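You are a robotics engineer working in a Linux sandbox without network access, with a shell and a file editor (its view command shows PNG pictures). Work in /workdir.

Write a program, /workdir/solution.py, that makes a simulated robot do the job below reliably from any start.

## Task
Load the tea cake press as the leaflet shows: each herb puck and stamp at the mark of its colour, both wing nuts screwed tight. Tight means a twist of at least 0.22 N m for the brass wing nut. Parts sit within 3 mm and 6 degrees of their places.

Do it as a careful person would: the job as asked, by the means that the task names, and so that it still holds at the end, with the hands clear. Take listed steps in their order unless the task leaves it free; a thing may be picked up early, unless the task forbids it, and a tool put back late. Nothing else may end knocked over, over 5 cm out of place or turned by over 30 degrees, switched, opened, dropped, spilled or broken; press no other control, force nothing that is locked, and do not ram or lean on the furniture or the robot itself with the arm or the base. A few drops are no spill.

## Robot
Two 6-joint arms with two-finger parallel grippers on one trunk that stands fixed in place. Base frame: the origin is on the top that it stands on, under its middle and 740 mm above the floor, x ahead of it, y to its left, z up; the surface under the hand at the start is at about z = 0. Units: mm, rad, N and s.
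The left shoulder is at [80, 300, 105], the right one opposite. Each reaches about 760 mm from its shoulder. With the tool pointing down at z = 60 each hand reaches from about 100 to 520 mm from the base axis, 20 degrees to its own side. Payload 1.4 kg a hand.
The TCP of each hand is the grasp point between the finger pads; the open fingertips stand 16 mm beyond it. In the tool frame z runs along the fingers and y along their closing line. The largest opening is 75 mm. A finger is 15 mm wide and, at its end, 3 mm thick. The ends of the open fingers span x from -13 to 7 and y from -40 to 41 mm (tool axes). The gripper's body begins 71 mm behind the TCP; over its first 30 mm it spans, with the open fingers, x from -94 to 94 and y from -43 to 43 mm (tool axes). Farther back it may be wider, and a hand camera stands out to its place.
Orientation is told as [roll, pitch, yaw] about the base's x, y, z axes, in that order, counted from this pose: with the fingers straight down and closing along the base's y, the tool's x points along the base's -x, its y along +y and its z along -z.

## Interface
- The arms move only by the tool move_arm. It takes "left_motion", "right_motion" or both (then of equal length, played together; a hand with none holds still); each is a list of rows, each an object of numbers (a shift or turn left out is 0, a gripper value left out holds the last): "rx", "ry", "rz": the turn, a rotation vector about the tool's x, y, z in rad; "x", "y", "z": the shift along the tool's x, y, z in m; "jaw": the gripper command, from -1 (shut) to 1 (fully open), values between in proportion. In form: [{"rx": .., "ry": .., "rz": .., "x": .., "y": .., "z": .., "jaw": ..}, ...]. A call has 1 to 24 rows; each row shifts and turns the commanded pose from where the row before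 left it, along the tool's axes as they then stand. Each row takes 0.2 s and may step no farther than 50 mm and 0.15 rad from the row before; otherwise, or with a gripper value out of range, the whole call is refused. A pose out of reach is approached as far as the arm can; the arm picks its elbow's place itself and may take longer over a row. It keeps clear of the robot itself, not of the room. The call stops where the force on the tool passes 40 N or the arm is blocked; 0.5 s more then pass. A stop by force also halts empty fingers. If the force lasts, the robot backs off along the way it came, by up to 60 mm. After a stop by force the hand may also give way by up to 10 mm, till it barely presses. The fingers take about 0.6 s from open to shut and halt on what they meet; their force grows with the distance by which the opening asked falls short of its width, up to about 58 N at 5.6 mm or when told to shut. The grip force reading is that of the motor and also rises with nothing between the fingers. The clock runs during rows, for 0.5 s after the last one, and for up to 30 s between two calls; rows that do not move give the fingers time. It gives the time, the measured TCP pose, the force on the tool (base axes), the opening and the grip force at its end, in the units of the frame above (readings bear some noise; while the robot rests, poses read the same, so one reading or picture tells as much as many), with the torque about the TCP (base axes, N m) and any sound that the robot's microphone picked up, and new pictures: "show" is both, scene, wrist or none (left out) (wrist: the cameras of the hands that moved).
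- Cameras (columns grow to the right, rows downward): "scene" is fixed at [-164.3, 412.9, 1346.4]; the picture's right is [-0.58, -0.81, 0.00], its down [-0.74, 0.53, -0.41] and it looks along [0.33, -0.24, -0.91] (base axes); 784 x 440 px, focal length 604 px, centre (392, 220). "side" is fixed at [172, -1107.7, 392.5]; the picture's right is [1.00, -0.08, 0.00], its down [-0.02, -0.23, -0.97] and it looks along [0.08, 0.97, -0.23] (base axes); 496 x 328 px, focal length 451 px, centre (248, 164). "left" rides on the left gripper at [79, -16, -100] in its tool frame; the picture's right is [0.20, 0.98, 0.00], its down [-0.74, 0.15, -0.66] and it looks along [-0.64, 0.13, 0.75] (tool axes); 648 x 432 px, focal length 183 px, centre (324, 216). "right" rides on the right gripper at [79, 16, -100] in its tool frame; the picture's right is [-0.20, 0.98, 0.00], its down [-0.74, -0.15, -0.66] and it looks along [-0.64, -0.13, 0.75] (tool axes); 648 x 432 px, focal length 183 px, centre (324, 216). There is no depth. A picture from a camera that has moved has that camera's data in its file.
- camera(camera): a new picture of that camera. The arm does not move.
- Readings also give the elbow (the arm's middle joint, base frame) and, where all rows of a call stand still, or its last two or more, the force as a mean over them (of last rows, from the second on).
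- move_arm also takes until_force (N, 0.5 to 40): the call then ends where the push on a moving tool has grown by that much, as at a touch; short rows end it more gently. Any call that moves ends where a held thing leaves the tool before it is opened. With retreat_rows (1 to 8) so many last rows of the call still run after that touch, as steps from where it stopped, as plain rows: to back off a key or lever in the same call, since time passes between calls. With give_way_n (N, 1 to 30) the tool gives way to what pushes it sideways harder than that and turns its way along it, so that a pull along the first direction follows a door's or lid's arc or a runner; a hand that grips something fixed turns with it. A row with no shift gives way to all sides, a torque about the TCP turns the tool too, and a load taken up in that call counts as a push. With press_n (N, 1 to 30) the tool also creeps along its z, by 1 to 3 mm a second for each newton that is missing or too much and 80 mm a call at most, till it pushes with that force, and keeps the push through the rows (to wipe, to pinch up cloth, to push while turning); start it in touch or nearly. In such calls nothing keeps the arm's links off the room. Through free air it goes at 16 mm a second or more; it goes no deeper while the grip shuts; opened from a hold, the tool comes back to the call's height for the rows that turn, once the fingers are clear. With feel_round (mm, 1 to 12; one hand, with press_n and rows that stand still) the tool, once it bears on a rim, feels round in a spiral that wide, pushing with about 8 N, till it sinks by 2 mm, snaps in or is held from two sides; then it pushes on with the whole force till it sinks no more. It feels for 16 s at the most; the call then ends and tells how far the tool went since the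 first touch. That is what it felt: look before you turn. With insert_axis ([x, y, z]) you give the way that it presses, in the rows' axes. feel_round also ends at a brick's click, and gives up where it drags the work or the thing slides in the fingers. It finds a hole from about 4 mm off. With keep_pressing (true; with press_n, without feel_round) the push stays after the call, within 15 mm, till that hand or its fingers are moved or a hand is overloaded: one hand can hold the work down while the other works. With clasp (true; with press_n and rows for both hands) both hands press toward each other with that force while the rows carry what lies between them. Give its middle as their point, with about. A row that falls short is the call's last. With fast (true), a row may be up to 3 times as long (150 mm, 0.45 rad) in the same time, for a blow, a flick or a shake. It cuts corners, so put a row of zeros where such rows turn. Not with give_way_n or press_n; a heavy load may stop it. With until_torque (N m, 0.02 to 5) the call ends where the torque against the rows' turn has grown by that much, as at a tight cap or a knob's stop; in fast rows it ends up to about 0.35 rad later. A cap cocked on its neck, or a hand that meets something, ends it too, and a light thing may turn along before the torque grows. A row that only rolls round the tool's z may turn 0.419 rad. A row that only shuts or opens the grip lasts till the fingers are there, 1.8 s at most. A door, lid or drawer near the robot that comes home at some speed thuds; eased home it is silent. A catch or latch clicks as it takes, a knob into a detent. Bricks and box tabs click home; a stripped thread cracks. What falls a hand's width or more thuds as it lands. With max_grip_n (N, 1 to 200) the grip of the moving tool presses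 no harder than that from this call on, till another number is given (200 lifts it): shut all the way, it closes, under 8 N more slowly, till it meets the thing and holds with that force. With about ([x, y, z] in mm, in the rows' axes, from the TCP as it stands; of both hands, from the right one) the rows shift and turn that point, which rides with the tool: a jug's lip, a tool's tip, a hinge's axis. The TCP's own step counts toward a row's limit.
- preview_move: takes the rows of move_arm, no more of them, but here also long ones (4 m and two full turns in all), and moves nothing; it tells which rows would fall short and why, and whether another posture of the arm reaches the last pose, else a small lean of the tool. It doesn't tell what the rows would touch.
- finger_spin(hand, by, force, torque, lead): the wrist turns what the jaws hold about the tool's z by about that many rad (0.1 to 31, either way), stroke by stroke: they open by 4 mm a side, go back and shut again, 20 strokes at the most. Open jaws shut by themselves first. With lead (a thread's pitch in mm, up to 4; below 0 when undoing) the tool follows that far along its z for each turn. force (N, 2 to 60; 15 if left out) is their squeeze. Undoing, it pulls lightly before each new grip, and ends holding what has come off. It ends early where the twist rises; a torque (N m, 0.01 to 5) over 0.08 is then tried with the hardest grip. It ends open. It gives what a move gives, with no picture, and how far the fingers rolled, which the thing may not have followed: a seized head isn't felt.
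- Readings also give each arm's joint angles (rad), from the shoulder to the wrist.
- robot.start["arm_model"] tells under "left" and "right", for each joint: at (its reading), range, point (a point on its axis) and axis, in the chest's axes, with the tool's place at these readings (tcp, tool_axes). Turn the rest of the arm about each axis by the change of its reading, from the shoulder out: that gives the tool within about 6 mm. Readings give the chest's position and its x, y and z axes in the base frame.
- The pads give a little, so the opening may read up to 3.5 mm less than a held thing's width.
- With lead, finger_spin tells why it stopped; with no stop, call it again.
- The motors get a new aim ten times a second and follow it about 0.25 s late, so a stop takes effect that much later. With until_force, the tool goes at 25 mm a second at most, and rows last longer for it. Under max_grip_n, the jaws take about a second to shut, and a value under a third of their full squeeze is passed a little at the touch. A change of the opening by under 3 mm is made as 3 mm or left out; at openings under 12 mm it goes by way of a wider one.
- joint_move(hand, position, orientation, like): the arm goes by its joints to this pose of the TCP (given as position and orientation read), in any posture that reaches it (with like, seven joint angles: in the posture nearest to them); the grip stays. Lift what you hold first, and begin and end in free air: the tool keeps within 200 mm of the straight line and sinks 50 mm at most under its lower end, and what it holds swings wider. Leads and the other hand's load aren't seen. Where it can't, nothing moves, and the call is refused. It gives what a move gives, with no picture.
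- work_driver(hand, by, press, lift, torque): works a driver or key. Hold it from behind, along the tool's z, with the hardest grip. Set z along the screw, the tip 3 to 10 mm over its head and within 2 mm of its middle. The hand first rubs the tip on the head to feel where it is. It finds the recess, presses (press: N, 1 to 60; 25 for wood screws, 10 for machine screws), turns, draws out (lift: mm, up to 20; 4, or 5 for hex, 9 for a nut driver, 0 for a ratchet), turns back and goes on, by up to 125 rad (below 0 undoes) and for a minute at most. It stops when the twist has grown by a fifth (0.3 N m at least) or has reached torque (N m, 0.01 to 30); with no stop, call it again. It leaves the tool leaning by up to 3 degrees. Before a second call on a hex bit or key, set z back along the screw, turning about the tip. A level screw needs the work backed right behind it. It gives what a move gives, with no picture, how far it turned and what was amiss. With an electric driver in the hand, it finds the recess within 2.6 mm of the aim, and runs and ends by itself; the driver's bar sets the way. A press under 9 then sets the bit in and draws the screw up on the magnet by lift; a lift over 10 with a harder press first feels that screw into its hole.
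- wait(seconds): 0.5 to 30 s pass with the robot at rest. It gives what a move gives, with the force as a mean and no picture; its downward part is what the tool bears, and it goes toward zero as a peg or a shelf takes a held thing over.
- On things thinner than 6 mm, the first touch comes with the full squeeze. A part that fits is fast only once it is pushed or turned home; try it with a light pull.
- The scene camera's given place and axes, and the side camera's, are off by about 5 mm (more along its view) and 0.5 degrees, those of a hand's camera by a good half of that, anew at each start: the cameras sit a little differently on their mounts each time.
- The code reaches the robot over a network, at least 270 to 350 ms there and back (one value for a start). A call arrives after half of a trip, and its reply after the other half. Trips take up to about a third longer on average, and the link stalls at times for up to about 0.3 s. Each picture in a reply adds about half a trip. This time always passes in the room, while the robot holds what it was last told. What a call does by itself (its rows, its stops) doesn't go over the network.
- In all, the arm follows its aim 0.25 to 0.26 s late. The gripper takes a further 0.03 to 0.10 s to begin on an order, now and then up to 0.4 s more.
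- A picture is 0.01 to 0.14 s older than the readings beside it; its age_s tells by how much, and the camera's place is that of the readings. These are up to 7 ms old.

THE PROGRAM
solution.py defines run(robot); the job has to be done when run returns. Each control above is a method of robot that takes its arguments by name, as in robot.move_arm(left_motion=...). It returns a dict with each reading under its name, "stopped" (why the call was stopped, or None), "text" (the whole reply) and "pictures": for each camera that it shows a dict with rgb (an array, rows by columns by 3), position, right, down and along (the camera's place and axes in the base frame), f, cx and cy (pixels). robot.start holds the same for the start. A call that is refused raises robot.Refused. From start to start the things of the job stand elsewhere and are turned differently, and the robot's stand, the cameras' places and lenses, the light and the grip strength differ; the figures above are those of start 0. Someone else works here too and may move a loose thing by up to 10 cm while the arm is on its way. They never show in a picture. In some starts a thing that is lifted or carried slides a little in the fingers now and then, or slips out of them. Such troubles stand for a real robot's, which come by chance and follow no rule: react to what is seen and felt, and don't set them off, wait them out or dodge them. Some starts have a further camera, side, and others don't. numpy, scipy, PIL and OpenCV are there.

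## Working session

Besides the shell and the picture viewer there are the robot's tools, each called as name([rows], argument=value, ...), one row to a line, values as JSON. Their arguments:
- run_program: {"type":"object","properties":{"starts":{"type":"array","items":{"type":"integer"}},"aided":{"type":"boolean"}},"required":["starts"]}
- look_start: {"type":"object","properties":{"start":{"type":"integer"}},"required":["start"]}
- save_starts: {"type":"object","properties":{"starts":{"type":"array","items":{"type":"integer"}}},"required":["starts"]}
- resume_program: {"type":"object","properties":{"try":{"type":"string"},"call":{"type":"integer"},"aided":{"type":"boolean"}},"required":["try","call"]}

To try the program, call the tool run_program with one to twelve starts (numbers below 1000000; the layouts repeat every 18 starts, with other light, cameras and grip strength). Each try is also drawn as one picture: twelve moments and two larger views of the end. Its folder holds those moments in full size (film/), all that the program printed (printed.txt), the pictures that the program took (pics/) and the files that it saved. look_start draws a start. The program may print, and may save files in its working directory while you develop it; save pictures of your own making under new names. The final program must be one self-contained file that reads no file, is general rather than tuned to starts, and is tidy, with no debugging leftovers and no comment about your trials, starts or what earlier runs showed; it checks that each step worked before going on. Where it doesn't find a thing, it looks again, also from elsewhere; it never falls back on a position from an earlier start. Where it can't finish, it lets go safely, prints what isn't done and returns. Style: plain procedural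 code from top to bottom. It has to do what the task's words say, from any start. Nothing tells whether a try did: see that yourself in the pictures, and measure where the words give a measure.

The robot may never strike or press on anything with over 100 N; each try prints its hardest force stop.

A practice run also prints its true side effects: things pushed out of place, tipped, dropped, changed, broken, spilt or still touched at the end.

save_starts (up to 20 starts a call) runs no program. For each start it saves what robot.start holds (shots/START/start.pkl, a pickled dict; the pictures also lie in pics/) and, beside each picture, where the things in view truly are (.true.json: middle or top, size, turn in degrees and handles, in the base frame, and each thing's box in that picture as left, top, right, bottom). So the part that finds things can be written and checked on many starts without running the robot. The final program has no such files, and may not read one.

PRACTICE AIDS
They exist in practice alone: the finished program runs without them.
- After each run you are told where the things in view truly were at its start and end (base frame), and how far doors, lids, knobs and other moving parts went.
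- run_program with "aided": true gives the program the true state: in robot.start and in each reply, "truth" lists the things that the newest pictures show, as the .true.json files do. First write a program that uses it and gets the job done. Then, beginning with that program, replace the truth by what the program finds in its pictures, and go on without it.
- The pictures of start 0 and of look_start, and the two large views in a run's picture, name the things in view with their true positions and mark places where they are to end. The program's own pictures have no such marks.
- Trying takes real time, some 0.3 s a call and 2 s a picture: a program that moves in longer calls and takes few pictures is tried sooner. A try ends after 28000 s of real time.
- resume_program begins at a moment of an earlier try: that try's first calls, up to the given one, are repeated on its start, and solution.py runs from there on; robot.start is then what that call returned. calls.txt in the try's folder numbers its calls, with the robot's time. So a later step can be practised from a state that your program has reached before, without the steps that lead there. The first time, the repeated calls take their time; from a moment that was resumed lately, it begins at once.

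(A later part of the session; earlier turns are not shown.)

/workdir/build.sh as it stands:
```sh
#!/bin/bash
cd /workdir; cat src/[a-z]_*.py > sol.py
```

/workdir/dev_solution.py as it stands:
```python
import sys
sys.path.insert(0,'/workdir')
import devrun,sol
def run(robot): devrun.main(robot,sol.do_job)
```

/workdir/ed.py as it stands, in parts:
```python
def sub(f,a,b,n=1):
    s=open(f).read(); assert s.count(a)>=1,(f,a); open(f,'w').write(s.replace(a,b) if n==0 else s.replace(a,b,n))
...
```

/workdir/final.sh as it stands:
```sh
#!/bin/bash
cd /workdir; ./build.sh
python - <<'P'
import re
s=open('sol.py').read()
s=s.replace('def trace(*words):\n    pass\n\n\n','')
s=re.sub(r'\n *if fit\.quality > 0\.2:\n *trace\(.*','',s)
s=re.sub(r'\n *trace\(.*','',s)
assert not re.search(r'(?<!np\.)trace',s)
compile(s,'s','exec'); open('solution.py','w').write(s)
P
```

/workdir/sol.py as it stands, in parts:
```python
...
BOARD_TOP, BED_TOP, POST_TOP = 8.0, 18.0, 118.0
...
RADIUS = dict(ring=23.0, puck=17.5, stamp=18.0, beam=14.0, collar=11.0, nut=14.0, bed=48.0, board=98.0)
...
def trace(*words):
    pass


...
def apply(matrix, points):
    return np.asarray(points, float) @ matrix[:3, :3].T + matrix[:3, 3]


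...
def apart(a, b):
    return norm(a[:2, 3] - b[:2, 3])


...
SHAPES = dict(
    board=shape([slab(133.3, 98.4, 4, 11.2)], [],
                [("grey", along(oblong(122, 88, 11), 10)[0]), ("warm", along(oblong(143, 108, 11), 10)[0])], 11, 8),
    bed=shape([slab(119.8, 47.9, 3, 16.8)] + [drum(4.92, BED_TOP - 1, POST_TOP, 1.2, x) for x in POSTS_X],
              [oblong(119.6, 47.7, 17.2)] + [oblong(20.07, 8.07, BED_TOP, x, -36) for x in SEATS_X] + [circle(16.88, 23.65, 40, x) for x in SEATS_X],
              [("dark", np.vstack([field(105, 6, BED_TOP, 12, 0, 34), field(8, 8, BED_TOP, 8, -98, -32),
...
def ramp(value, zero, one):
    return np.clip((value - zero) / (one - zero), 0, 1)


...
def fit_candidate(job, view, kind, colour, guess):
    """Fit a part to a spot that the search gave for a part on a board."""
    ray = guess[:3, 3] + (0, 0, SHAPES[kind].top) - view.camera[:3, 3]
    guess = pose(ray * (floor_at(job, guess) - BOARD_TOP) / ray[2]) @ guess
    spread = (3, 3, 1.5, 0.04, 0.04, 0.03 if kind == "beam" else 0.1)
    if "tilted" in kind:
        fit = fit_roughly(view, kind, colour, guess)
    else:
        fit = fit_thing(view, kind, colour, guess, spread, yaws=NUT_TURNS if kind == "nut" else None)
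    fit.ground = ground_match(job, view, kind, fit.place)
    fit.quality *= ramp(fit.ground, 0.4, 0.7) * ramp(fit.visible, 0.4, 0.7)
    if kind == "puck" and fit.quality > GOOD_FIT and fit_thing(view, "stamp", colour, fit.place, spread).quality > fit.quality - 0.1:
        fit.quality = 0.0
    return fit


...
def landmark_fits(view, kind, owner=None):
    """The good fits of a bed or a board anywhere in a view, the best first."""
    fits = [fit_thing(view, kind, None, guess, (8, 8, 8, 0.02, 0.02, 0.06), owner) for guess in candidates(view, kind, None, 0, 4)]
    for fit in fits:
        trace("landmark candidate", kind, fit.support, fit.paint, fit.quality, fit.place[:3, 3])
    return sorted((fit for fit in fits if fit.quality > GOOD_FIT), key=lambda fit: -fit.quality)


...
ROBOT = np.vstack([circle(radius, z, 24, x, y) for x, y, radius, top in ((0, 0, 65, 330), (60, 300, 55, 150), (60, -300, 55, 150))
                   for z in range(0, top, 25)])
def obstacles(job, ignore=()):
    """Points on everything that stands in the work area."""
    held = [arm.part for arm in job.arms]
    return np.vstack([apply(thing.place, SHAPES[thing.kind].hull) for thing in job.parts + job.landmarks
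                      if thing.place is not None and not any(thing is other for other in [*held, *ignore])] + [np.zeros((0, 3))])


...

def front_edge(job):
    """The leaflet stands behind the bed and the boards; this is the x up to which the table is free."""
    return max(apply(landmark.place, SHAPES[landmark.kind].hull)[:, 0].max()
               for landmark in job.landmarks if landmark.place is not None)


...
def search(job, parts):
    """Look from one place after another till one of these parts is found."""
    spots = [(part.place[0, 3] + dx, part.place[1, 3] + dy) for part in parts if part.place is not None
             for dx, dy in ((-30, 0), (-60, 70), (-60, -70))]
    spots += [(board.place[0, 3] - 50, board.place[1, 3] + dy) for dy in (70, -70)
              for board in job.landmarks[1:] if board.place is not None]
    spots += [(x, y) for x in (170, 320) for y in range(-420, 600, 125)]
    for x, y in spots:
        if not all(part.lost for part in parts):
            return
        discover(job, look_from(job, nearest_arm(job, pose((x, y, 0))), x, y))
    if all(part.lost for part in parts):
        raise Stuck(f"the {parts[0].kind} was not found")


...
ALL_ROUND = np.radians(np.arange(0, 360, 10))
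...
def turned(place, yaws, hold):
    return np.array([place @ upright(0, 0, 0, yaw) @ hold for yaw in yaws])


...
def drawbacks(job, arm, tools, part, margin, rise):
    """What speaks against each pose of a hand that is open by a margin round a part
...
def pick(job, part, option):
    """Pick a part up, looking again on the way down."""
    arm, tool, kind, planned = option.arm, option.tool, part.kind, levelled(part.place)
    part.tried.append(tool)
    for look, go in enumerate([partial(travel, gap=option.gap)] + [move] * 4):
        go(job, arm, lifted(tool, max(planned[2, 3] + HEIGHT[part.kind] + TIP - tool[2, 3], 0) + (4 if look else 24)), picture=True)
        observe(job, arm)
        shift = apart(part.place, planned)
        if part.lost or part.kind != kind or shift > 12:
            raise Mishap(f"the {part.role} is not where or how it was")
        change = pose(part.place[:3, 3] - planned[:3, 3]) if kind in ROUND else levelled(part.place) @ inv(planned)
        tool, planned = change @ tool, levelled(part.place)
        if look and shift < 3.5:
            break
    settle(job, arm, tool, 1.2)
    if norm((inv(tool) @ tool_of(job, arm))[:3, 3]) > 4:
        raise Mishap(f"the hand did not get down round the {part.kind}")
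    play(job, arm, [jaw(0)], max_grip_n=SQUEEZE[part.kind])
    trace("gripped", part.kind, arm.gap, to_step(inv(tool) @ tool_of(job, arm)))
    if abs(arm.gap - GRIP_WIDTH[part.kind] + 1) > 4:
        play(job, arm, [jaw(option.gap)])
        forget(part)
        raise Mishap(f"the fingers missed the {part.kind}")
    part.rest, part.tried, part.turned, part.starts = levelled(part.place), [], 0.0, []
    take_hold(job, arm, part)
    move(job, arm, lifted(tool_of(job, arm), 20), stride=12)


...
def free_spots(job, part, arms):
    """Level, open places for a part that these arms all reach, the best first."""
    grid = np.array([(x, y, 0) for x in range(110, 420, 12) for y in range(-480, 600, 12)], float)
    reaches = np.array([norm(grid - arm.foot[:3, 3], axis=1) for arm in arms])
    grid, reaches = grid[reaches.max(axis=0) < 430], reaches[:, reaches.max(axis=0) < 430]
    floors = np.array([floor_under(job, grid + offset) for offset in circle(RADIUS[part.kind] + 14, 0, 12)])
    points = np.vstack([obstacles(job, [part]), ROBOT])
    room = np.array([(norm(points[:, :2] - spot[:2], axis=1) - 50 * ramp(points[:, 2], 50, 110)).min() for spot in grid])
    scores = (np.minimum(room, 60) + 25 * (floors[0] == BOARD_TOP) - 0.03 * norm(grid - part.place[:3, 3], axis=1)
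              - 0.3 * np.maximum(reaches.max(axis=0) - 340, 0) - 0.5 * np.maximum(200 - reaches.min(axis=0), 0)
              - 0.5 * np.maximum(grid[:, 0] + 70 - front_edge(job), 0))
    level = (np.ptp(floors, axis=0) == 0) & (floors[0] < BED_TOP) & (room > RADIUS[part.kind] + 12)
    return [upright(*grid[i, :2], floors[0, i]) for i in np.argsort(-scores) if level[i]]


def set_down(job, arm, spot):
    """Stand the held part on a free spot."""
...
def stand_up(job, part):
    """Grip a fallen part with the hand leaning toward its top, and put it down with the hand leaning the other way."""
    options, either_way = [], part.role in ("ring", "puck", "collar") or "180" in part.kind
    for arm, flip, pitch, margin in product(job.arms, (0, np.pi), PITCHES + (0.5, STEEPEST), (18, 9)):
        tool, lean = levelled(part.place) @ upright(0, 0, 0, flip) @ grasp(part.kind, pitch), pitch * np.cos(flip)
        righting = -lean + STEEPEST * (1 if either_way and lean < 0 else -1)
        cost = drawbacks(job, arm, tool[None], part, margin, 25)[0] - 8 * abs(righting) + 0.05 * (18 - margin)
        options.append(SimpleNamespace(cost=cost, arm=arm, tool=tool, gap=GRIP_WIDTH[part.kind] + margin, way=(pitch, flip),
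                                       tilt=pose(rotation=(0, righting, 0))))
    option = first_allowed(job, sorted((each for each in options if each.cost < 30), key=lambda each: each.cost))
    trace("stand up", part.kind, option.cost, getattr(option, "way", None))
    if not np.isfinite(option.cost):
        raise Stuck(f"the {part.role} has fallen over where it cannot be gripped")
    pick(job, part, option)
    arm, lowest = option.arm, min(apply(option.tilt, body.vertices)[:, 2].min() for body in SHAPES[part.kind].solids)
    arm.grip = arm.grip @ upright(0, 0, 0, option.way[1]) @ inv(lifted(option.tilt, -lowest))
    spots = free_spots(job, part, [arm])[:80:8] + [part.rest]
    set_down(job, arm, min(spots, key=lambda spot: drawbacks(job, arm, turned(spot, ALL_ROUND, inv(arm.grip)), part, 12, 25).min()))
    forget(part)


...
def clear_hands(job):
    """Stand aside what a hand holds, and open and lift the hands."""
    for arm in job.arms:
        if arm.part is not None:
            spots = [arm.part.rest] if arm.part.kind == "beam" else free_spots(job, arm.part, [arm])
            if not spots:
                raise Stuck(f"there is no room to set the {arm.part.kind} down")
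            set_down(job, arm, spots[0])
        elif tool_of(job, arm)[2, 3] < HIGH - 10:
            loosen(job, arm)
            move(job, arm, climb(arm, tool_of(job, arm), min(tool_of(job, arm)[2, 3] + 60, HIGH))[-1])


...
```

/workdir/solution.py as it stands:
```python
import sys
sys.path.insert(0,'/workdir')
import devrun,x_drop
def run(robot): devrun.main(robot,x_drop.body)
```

```bash
cd /workdir && cat t_fall.py t_view.py t_crop.py x_drop.py ed.py
```

```text
import sys,pickle,time,cv2,sol
from sol import *
from dev import *
def fix(job):
    for p in job.parts:
        p.role=getattr(p,'role',p.kind); p.upset=getattr(p,'upset',p.lost)
tiles=[]; sol.trace=lambda *w: show('   ',*w) if w[0] in('candidate','form') or (w[0]=='part' and mode=='s') else None
for a in sys.argv[1:]:
    run,ns,*f=a.split(':'); mode=f[0] if f else 'd'
    L=loadlog(f'runs/{run}/log.pkl'); by={r['call'][0]:r for r in L}
    for n in map(int,ns.split(',')):
        r=by[n]; job=pickle.loads(by[n+1]['job']); job.reply=r; fix(job)
        arm=[a for a in job.arms if a.hand in r['pictures']][0]; v=hand_view(job,arm)
        print(run,n,[(t['name'],t['centre'],t['tilt']) for t in r.get('truth',[]) if t['tilt']>5 and 'leaf' not in t['name']])
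        t0=time.time(); P=[p for p in job.parts if p.lost and p.place is not None]
        if mode=='d':
            for p in P: p.upset=True
            discover(job,v)
        else:
            P=[p for p in job.parts if not p.lost and not p.seated and apart(p.place,tool_of(job,arm))<(30 if mode=='s' else 130)]
            for p in P: p.upset=True; sight_part(job,v,p)
        print('  ->',[(p.kind,p.colour,p.lost,p.place[:3,3].round()) for p in P],'%.1f s'%(time.time()-t0))
        for p in job.parts:
            if p.lost: p.place=None
        aim(job,arm,v); im=overlay(job,v,np.uint8(np.clip(r['pictures'][arm.hand]['rgb']*1.2,0,255)),3)[:720,480:1440]; im=cv2.resize(im,(480,360),interpolation=cv2.INTER_AREA); cv2.putText(im,f'{run[-3:]}:{n}',(5,20),0,.7,(0,255,255),2); tiles.append(im)
while len(tiles)%3: tiles.append(tiles[0]*0)
cv2.imwrite('v/a.png',np.vstack([np.hstack(tiles[i:i+3]) for i in range(0,len(tiles),3)]))
import sys,pickle,cv2,sol
from sol import *
from dev import *
L=loadlog(f'runs/{sys.argv[1]}/log.pkl'); by={r['call'][0]:r for r in L}
tiles=[]; z=2 if len(sys.argv)<=3 else 1
for n in map(int,sys.argv[2:]):
    r=by[n]; job=pickle.loads(by[n+1]['job']); job.reply=r
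    arm=[a for a in job.arms if a.hand in r['pictures']][0]
    v=hand_view(job,arm); rgb=r['pictures'][arm.hand]['rgb']
    im=overlay(job,v,np.uint8(np.clip(rgb*1.2,0,255)),z); cv2.putText(im,str(n),(5,20),0,.7,(0,255,255),2); tiles.append(im)
if len(tiles)>1:
    while len(tiles)%2: tiles.append(tiles[0]*0)
    tiles=[np.hstack(tiles[i:i+2]) for i in range(0,len(tiles),2)]
cv2.imwrite('v/a.png',np.vstack(tiles))
"""t_crop.py run:call ... ; crops with the overlay as believed BEFORE the picture (b) or after (default)"""
import sys,pickle,cv2,sol
from sol import *
from dev import *
tiles=[]; logs={}
for a in sys.argv[1:]:
    run,n,*f=a.split(':'); n=int(n)
    if run not in logs: logs[run]={r['call'][0]:r for r in pickle.load(open(f'runs/{run}/log.pkl','rb'))}
    by=logs[run]; r=dict(by[n]); r['pictures']={k:dict(q,rgb=cv2.imdecode(q['rgb'],1)) for k,q in r['pictures'].items()}
    job=pickle.loads(by[n if 'b' in f else n+1]['job']); job.reply=r
    if 'b' in f: note(job,r)
    arm=[a for a in job.arms if a.hand in r['pictures']][0]
    v=hand_view(job,arm); rgb=r['pictures'][arm.hand]['rgb']; z=5
    im=np.uint8(np.clip((rgb/255)**0.75*300,0,255))
    im=overlay(job,v,im,z) if 'n' not in f else cv2.resize(im[:,:,::-1],None,fx=z,fy=z,interpolation=cv2.INTER_CUBIC)
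    c=project(v,apply(inv(mount_of(job,arm)),[[0,0,16]]))[0]*z
    x,y=int(c[0]),int(c[1]); t=im[max(y-190,0):y+170,x-180:x+180].copy()
    t=cv2.resize(t,(360,360)); cv2.putText(t,a[-9:],(5,20),0,.6,(0,255,255),2); tiles.append(t)
while len(tiles)%4: tiles.append(tiles[0]*0)
cv2.imwrite('v/a.png',np.vstack([np.hstack(tiles[i:i+4]) for i in range(0,len(tiles),4)]))
from sol import *
import sol
def truth(job,role,p):
    return [(t['name'],t['centre'],t['tilt']) for t in job.reply['truth'] if role in t['name'] and norm(np.array(t['centre'][:2])-p[:2])<70]
def lay(job,part,form):
    """put the part down in a fallen attitude (development only)"""
    arm=nearest_arm(job,part.place); rng=job.rng
    if part.role=='nut':
        kind=FALLEN['nut'][0]; GRIP_WIDTH['nut'],w=47.5,GRIP_WIDTH['nut']; TIP_HEIGHT['nut'],th=11,TIP_HEIGHT['nut']; yaws=(np.pi/2,-np.pi/2)
    else: yaws=ALL_ROUND
    try:
        O=[SimpleNamespace(arm=arm,tool=t,gap=GRIP_WIDTH[part.kind]+16,way=(p,y),cost=drawbacks(job,arm,t[None],part,16,25)[0]-8*abs(p)) for p in(-.36,-.24,0,.24,.36,.5,.62) for y in yaws for t in [levelled(part.place)@upright(0,0,0,y)@grasp(part.kind,p)]]
        o=first_allowed(job,sorted(O,key=lambda o:o.cost)); pick(job,part,o)
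        s=-1 if o.way[0]>=0 else 1
        spot=free_spots(job,part,[arm])[0]; best=None
        for lean,h in((1.0,32),(0.85,22),(.7,12)):
            T=np.array([upright(*spot[:2,3],spot[2,3]+h+dict(ring=28,puck=20,stamp=30,collar=14,nut=22)[part.role],y)@pose(rotation=(0,s*lean,0))@FINGERS_DOWN@pose((0,0,-PAD)) for y in ALL_ROUND])
            c=drawbacks(job,arm,T,part,12,25)+rng.uniform(0,1.5,len(T))
            if c.min()<8: best=T[c.argmin()]; break
        if best is None: best=T[c.argmin()]
        travel(job,arm,best); let_go(job,arm,20); play(job,arm,[{},{}]); move(job,arm,lifted(tool_of(job,arm),40))
        part.place=spot; forget(part)
    finally:
        if part.role=='nut': GRIP_WIDTH['nut'],TIP_HEIGHT['nut']=w,th
def right(job,part):
    for k in range(6):
        search(job,[part]); print(' ',part.kind,part.place[:3,3].round(),truth(job,part.role,part.place[:3,3]))
        if part.kind==part.role: return
        stand_up(job,part)
def body(job):
    survey(job); job.rng=np.random.default_rng(int(abs(job.bed.place[0,3])))
    for k in ROLES:
        P=[q for q in job.parts if q.role==k]
        search(job,P); part=[q for q in P if not q.lost][0]
        while any(q.lost for q in P): search(job,[q for q in P if q.lost])
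        sol.trace('STEP lay',k); print(k)
        try: persist(job,lay,part,0); sol.trace('STEP right',k); persist(job,right,part)
        except Stuck as e: print('stuck',e); clear_hands(job)
ROLES=('collar','nut','stamp','puck','ring')
def sub(f,a,b,n=1):
    s=open(f).read(); assert s.count(a)>=1,(f,a); open(f,'w').write(s.replace(a,b) if n==0 else s.replace(a,b,n))
def cut(f,a,b,new):
    s=open(f).read(); i=s.index(a); j=s.index(b,i+1) if b else len(s); open(f,'w').write(s[:i]+new+s[j:])
A,B,C,D,E,F,G,H,I,J=['/workdir/src/'+x for x in 'a_base.py b_vision.py c_arms.py d_look.py e_move.py f_survey.py g_grasp.py h_insert.py i_nuts.py j_run.py'.split()]
```

```bash
cd /workdir && grep -E "^(9[0-9]|10[0-3]) " runs/031_start4/trace.txt | grep -v " part " | cut -c1-220; python t_view.py 031_start4 99 100 101 106
```

```text
90 > move_arm right 2  [342.7 -148.4 63.3] F [0.2 0.4 0.4] Mz 0.03 gap 54.40 0.10 
90 landmark board 0.95 0.47 1.75 [-0.2 -0.8 -0.2 | -0.1 -0.1 -0.2]
91 > move_arm right 2  [343.5 -148.2 35.7] F [-0.5 0.7 1.2] Mz 0.02 gap 54.40 0.10 
92 > move_arm right 1 {'max_grip_n': 40} [343.3 -147.9 34.6] F [0.5 0.8 -0.6] Mz 0.01 gap 34.80 35.90 
92 gripped stamp tilted by 101 degrees 34.80 [-0.0 0.1 0.5 | -0.1 0.0 0.0]
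93 > move_arm right 2  [343.0 -147.5 51.8] F [-0.6 0.1 -2.7] Mz 0.06 gap 34.80 36.00 
94 > move_arm right 24  [344.0 -392.8 61.3] F [1.1 -1.0 -0.6] Mz 0.05 gap 34.80 36.30 
95 > move_arm right 2  [343.8 -393.3 37.4] F [0.1 -0.5 -0.1] Mz 0.02 gap 34.80 36.00 
96 > move_arm right 3 {'until_force': 12} [342.1 -390.2 21.4] F [-0.4 -0.3 1.6] Mz 0.02 gap 34.80 35.90 
97 > move_arm right 1  [342.1 -390.0 20.9] F [-0.8 0.8 0.0] Mz 0.01 gap 48.00 0.00 
98 > move_arm right 2  [342.9 -389.4 50.2] F [-0.9 0.2 -1.1] Mz 0.01 gap 48.00 0.00 
99 > move_arm right 19  [315.5 -370.2 170.4] F [0.5 0.1 -1.3] Mz -0.03 gap 74.80 0.00 
99 landmark board 0.98 0.44 0.28 [-0.1 0.4 -0.2 | 0.0 0.1 0.1]
100 > move_arm right 7  [285.6 -300.1 170.8] F [1.0 0.4 0.5] Mz 0.02 gap 74.80 0.10 
100 landmark board 0.98 0.75 2.42 [-1.3 1.1 0.1 | 0.1 0.2 -0.0]
101 > move_arm right 9  [284.7 -440.3 173.5] F [-1.6 1.2 -2.5] Mz -0.01 gap 74.80 0.20 
102 > move_arm right 17  [253.5 -86.6 174.3] F [-0.1 0.3 1.0] Mz -0.02 gap 74.80 0.00 
102 landmark board 0.98 0.75 3.75 [2.5 0.4 -0.5 | 0.1 -0.4 -0.1]
103 > move_arm left 6  [272.6 552.6 174.0] F [-1.8 -0.9 -0.8] Mz -0.02 gap 75.20 0.00 
103 landmark board 0.95 0.70 0.44 [-0.2 -1.8 0.2 | -0.2 0.1 -0.1]
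```

View /workdir/v/a.png

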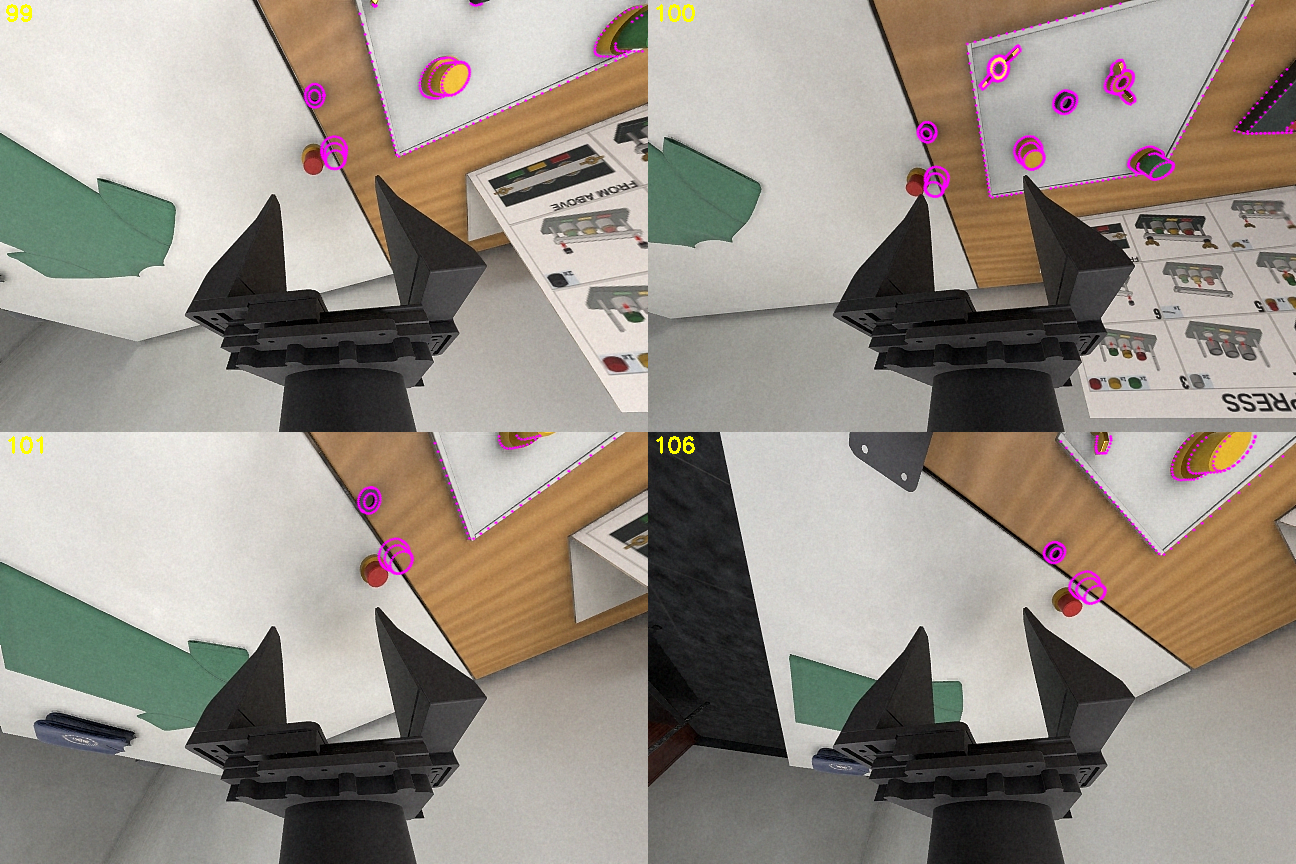

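```bash
cd /workdir && python - <<'P'
from ed import *
sub(G,'''    level = (np.ptp(floors, axis=0) == 0) & (floors[0] < BED_TOP) & (room > RADIUS[part.kind] + 12)
''','''    level = (np.ptp(floors, axis=0) == 0) & (floors[0] < BED_TOP) & (room > RADIUS[part.kind] + 12)
    level &= (grid[:, :2] @ area[:, :2].T + area[:, 2]).max(axis=1) < 0
''')
sub(G,'''    points = np.vstack([obstacles(job, [part]), ROBOT])
    room = np.array([(norm''','''    points = np.vstack([obstacles(job, [part]), ROBOT])
    area = ConvexHull(np.vstack([landmark_points(job), ROBOT])[:, :2]).equations
    room = np.array([(norm''')
sub(G,'''"""Level, open places for a part that these arms all reach, the best first."""''','''"""Level, open places in the work area that these arms all reach, the best for a part first."""''')
sub(E,'''def front_edge(job):
    """The leaflet stands behind the bed and the boards; this is the x up to which the table is free."""
    return max(apply(landmark.place, SHAPES[landmark.kind].hull)[:, 0].max()
               for landmark in job.landmarks if landmark.place is not None)
''','''def landmark_points(job):
    return np.vstack([apply(each.place, SHAPES[each.kind].hull) for each in job.landmarks if each.place is not None])


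def front_edge(job):
    """The leaflet stands behind the bed and the boards; this is the x up to which the table is free."""
    return landmark_points(job)[:, 0].max()
''')
sub(G,'''    spots = free_spots(job, part, [arm])[:80:8] + [part.rest]
    set_down(job, arm, min(spots, key=lambda spot: drawbacks(job, arm, turned(spot, ALL_ROUND, inv(arm.grip)), part, 12, 25).min()))
''','''    spots = free_spots(job, part, [arm])[:60:5] + [part.rest]
    costs = [drawbacks(job, arm, turned(spot, ALL_ROUND, inv(arm.grip)), part, 12, 25).min() for spot in spots]
    set_down(job, arm, spots[np.argmin(costs + 0.25 * np.arange(len(spots)))])
''')
sub(D,'''    fit.quality *= ramp(fit.ground, 0.4, 0.7) * ramp(fit.visible, 0.4, 0.7)
''','''    expected = any(part.upset and part.lost and apart(part.place, fit.place) < 50 for part in job.parts)
    fit.quality *= max(ramp(fit.ground, 0.4, 0.7), 0.8 * expected) * ramp(fit.visible, 0.4, 0.7)
''')
sub(G,'''did not get down round the {part.kind}''','''did not get down round the {part.role}''')
sub(G,'''the fingers missed the {part.kind}''','''the fingers missed the {part.role}''')
sub(F,'''{parts[0].kind} was not found''','''{parts[0].role} was not found''')
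sub(J,'''set the {arm.part.kind} down''','''set the {arm.part.role} down''')
P
./build.sh; python t_fall.py 031_start4:99,100,101; ./final.sh; wc solution.py
```

```text
031_start4 99 []
    candidate stamp red 0.65 0.97 1.00 [333.1 -401.0 -0.9] True True 0.00
  -> [('stamp', 'red', False, array([ 333., -401.,   -1.]))] 2.2 s
031_start4 100 []
    candidate stamp red 0.63 0.98 0.86 [334.4 -400.0 -1.2] True True 0.00
    candidate stamp tilted by 101 degrees red 0.39 1.00 0.89 [326.0 -394.6 -1.7] False False 0.24
  -> [('stamp', 'red', False, array([ 334., -400.,   -1.]))] 2.2 s
031_start4 101 []
    candidate stamp red 0.66 0.97 1.00 [335.1 -400.2 -0.7] True True 0.00
  -> [('stamp', 'red', False, array([ 335., -400.,   -1.]))] 1.9 s
  4   8 109 solution.pyTraceback (most recent call last):
  File "<stdin>", line 7, in <module>
  File "s", line 926
    return sorted((fit for fit in fits if fit.quality > GOOD_FIT), key=lambda fit: -fit.quality)
    ^^^^^^
IndentationError: expected an indented block after 'for' statement on line 925
```

```bash
cd /workdir && python - <<'P'
from ed import *
sub(D,'''    for fit in fits:
        trace("landmark candidate", kind, fit.support, fit.paint, fit.quality, fit.place[:3, 3])
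''','')
P
./final.sh; wc solution.py; grep -n "trace" solution.py; awk 'length>130' solution.py | wc -l; awk 'length>120' solution.py | wc -l
```

```text
 1830 11565 90184 solution.py
70:    angle = np.arctan2(norm(axis), (np.trace(r) - 1) / 2)
13
39
```

run_program(starts=[120,121])

```text
start 120: the program ran to its end; ended at 920 s after 403 calls; force stops 0; side effects: none; picture: runs/032_start120/film.png
truly, at the start (base frame, mm): press bed middle [336.0, 160.0, 59.0], turned -129.0 degrees; mould ring middle [249.0, 529.0, 25.0], turned 44.0 degrees; hawthorn puck middle [314.0, 372.0, 16.0], turned -90.0 degrees; red stamp middle [322.0, -120.0, 27.0], turned 16.0 degrees; mould ring middle [243.0, 455.0, 25.0], turned -90.0 degrees; chrysanthemum puck middle [310.0, 528.0, 16.0], turned -2.0 degrees; yellow stamp middle [347.0, -178.0, 27.0], turned -124.0 degrees; mould ring middle [243.0, 372.0, 25.0], turned -90.0 degrees; mint puck middle [318.0, 427.0, 16.0], turned -105.0 degrees; green stamp middle [331.0, -41.0, 27.0], turned -84.0 degrees; press beam middle [376.0, 455.0, 15.0], turned -90.0 degrees; black collar middle [254.0, -138.0, 15.0], turned 102.0 degrees; black collar middle [213.0, -139.0, 15.0], turned 116.0 degrees; brass wing nut middle [244.0, -25.0, 20.0], turned -77.0 degrees; brass wing nut middle [256.0, -190.0, 20.0], turned 65.0 degrees; mould board middle [303.0, 455.0, 6.0], turned -90.0 degrees
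truly, at the end (base frame, mm): press bed middle [336.0, 160.0, 59.0], turned -129.0 degrees; mould ring middle [336.0, 161.0, 35.0], turned -95.0 degrees; hawthorn puck middle [371.0, 202.0, 32.0], turned 150.0 degrees; red stamp middle [371.0, 201.0, 59.0], turned 47.0 degrees; mould ring middle [370.0, 202.0, 35.0], turned 140.0 degrees; chrysanthemum puck middle [336.0, 162.0, 32.0], turned -78.0 degrees; yellow stamp middle [336.0, 161.0, 59.0], turned -34.0 degrees; mould ring middle [303.0, 118.0, 35.0], turned -61.0 degrees; mint puck middle [302.0, 119.0, 32.0], turned -141.0 degrees; green stamp middle [303.0, 118.0, 58.0], turned -91.0 degrees; press beam middle [337.0, 160.0, 85.0], turned 51.0 degrees; black collar middle [272.0, 82.0, 98.0], turned 127.0 degrees; black collar middle [401.0, 240.0, 99.0], turned 95.0 degrees; brass wing nut middle [272.0, 81.0, 117.0], turned -176.0 degrees; brass wing nut middle [401.0, 239.0, 118.0], turned 97.0 degrees; mould board middle [303.0, 455.0, 6.0], turned -90.0 degrees
The press is loaded and both wing nuts are tight.

start 121: the program ran to its end; ended at 939 s after 404 calls; force stops 0; side effects: none; picture: runs/032_start121/film.png
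truly, at the start (base frame, mm): press bed middle [224.0, 89.0, 59.0], turned 144.0 degrees; mould ring middle [252.0, 449.0, 25.0], turned -158.0 degrees; hawthorn puck middle [332.0, 319.0, 16.0], turned -78.0 degrees; red stamp middle [270.0, -210.0, 27.0], turned -33.0 degrees; mould ring middle [246.0, 386.0, 25.0], turned -78.0 degrees; chrysanthemum puck middle [307.0, 506.0, 16.0], turned 90.0 degrees; yellow stamp middle [369.0, -246.0, 27.0], turned 134.0 degrees; mould ring middle [263.0, 304.0, 25.0], turned -78.0 degrees; mint puck middle [315.0, 400.0, 16.0], turned -78.0 degrees; green stamp middle [282.0, -136.0, 27.0], turned 26.0 degrees; press beam middle [376.0, 413.0, 15.0], turned -78.0 degrees; black collar middle [221.0, -142.0, 15.0], turned -76.0 degrees; black collar middle [215.0, -231.0, 15.0], turned 34.0 degrees; brass wing nut middle [222.0, -82.0, 20.0], turned 1.0 degrees; brass wing nut middle [228.0, -279.0, 20.0], turned -165.0 degrees; mould board middle [305.0, 398.0, 6.0], turned -78.0 degrees
truly, at the end (base frame, mm): press bed middle [224.0, 89.0, 59.0], turned 144.0 degrees; mould ring middle [180.0, 121.0, 35.0], turned 121.0 degrees; hawthorn puck middle [266.0, 57.0, 32.0], turned -131.0 degrees; red stamp middle [267.0, 58.0, 59.0], turned 109.0 degrees; mould ring middle [267.0, 58.0, 35.0], turned 61.0 degrees; chrysanthemum puck middle [223.0, 89.0, 32.0], turned -28.0 degrees; yellow stamp middle [224.0, 88.0, 59.0], turned 99.0 degrees; mould ring middle [224.0, 89.0, 35.0], turned 111.0 degrees; mint puck middle [180.0, 121.0, 32.0], turned -167.0 degrees; green stamp middle [180.0, 120.0, 58.0], turned -65.0 degrees; press beam middle [223.0, 90.0, 85.0], turned 144.0 degrees; black collar middle [140.0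, 148.0, 98.0], turned 43.0 degrees; black collar middle [306.0, 29.0, 99.0], turned 82.0 degrees; brass wing nut middle [141.0, 149.0, 117.0], turned 151.0 degrees; brass wing nut middle [307.0, 30.0, 118.0], turned -107.0 degrees; mould board middle [305.0, 398.0, 6.0], turned -78.0 degrees
Mishap at 145 s: the puck is not where or how it was.
Mishap at 152 s: the puck is not where or how it was.
The press is loaded and both wing nuts are tight.
```

View /workdir/runs/032_start121/film.png

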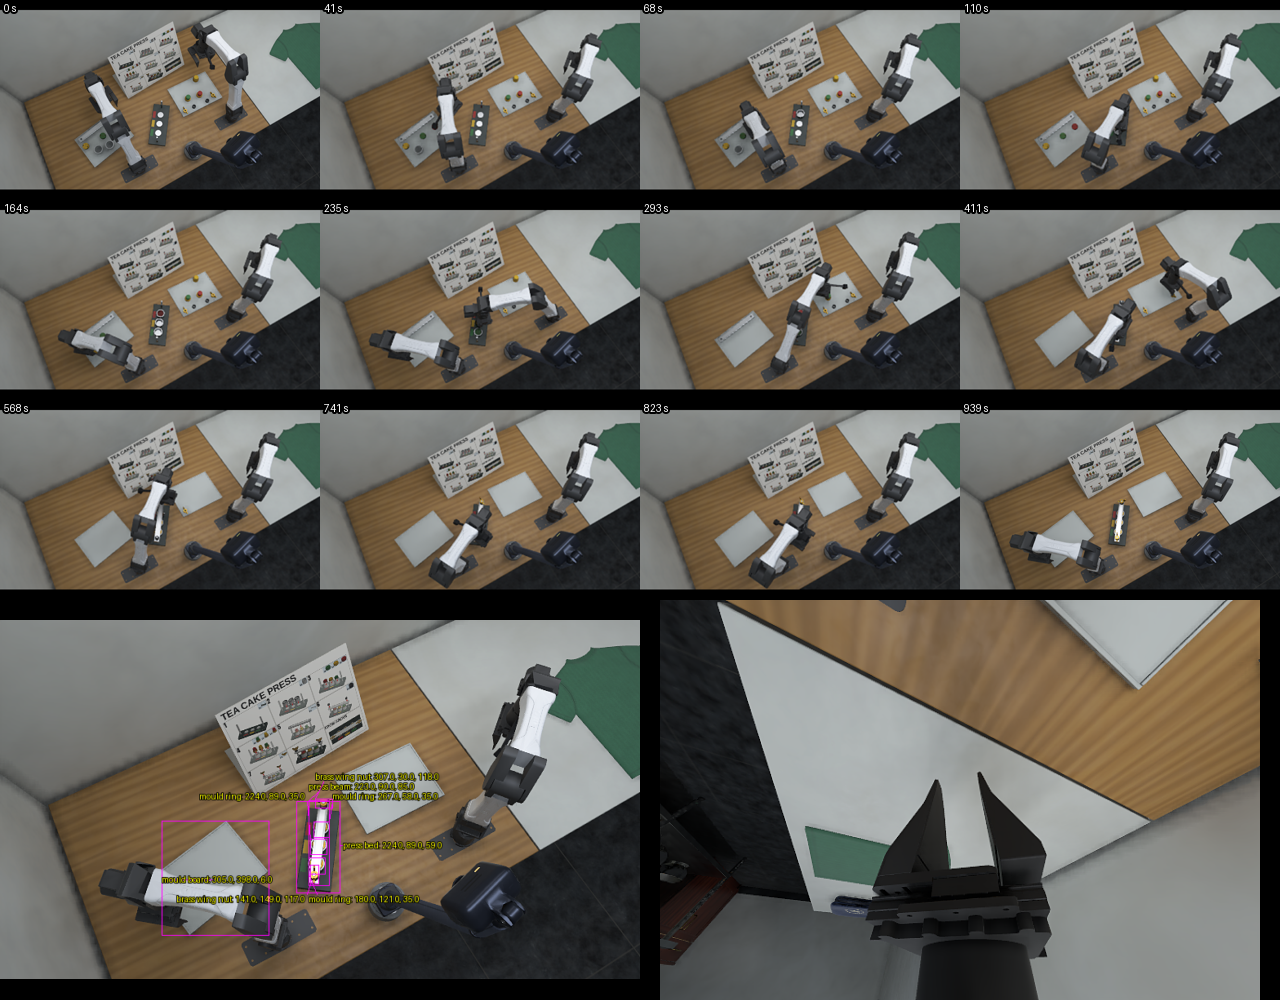

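```bash
cd /workdir; ls runs/032_start121 runs/032_start121/film; ls runs/032_start121/pics | wc -l; du -sh runs; df -h /workdir | tail -1
```

```text
runs/032_start121:
calls.txt
film
film.png
pics
printed.txt
solution.py

runs/032_start121/film:
00_0s.png
01_41s.png
02_68s.png
03_110s.png
04_164s.png
05_235s.png
06_293s.png
07_411s.png
08_568s.png
09_741s.png
10_823s.png
11_939s.png
290
4.2G	runs
/dev/vda        252G  6.8G   75G   9% /
```

```bash
cd /workdir && cp solution.py keep_v1.py && cp dev_solution.py solution.py && cat t_att.py t_turns.py
```

```text
import sys,glob,re
from collections import defaultdict
R=defaultdict(list)
for run in sorted(glob.glob('runs/'+sys.argv[1])):
    step=None; n=0; out=[]
    for l in open(run+'/trace.txt'):
        w=l.split()
        if len(w)>1 and w[1]=='STEP':
            if n: R[step].append(n)
            step=w[3] if w[2]=='placing' else 'nut'; n=0
        if len(w)>1 and w[1]=='inserted': n+=1
for k,v in R.items(): print(k,''.join(str(min(x,9)) for x in v))
import sys,glob,re,numpy as np
for f in sorted(sum([glob.glob(f'runs/{g}/trace.txt') for g in sys.argv[1:]],[])):
    L=open(f).read().split('\n'); S={0:[],1:[]}
    for l in L:
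        m=re.match(r'(\d+) nut ([\d.]+) \[.*?\] \[(\S+) (\S+) (\S+)\] (\S+)',l)
        if m:
            x,y,z,t=map(float,m.groups()[2:]); S[int(x>0)].append((z,t,x,y,float(m.group(2))))
    if not(S[0] and S[1]): continue
    t=[S[i][-1][1]*.75 for i in(0,1)]; a,b=max(t),min(t)
    # start height implied by the later sightings
    h=[np.median([z+tt*.75 for z,tt,*_ in S[i]]) for i in(0,1)]
    tr={}
    for l in L:
        m=re.match(r'\d+ TRUTH (nut|collar) \[(\S+) (\S+) (\S+)\]',l)
        if m: tr[m.group(1),int(float(m.group(2))>0)]=float(m.group(4))
    print(f.split('/')[1],'depth %.2f %.2f  c %.2f'%(*t,(4.9*a+b)/5.9),' first z %.1f %.1f'%tuple(S[i][0][0]+.75*S[i][0][1] for i in(0,1)),' implied %.1f %.1f'%tuple(h),'truth',[tr.get((k,i)) for k in('nut','collar') for i in(0,1)], 'tight' if any('M 0.4' in l or 'M 0.5' in l for l in L) else '')
```

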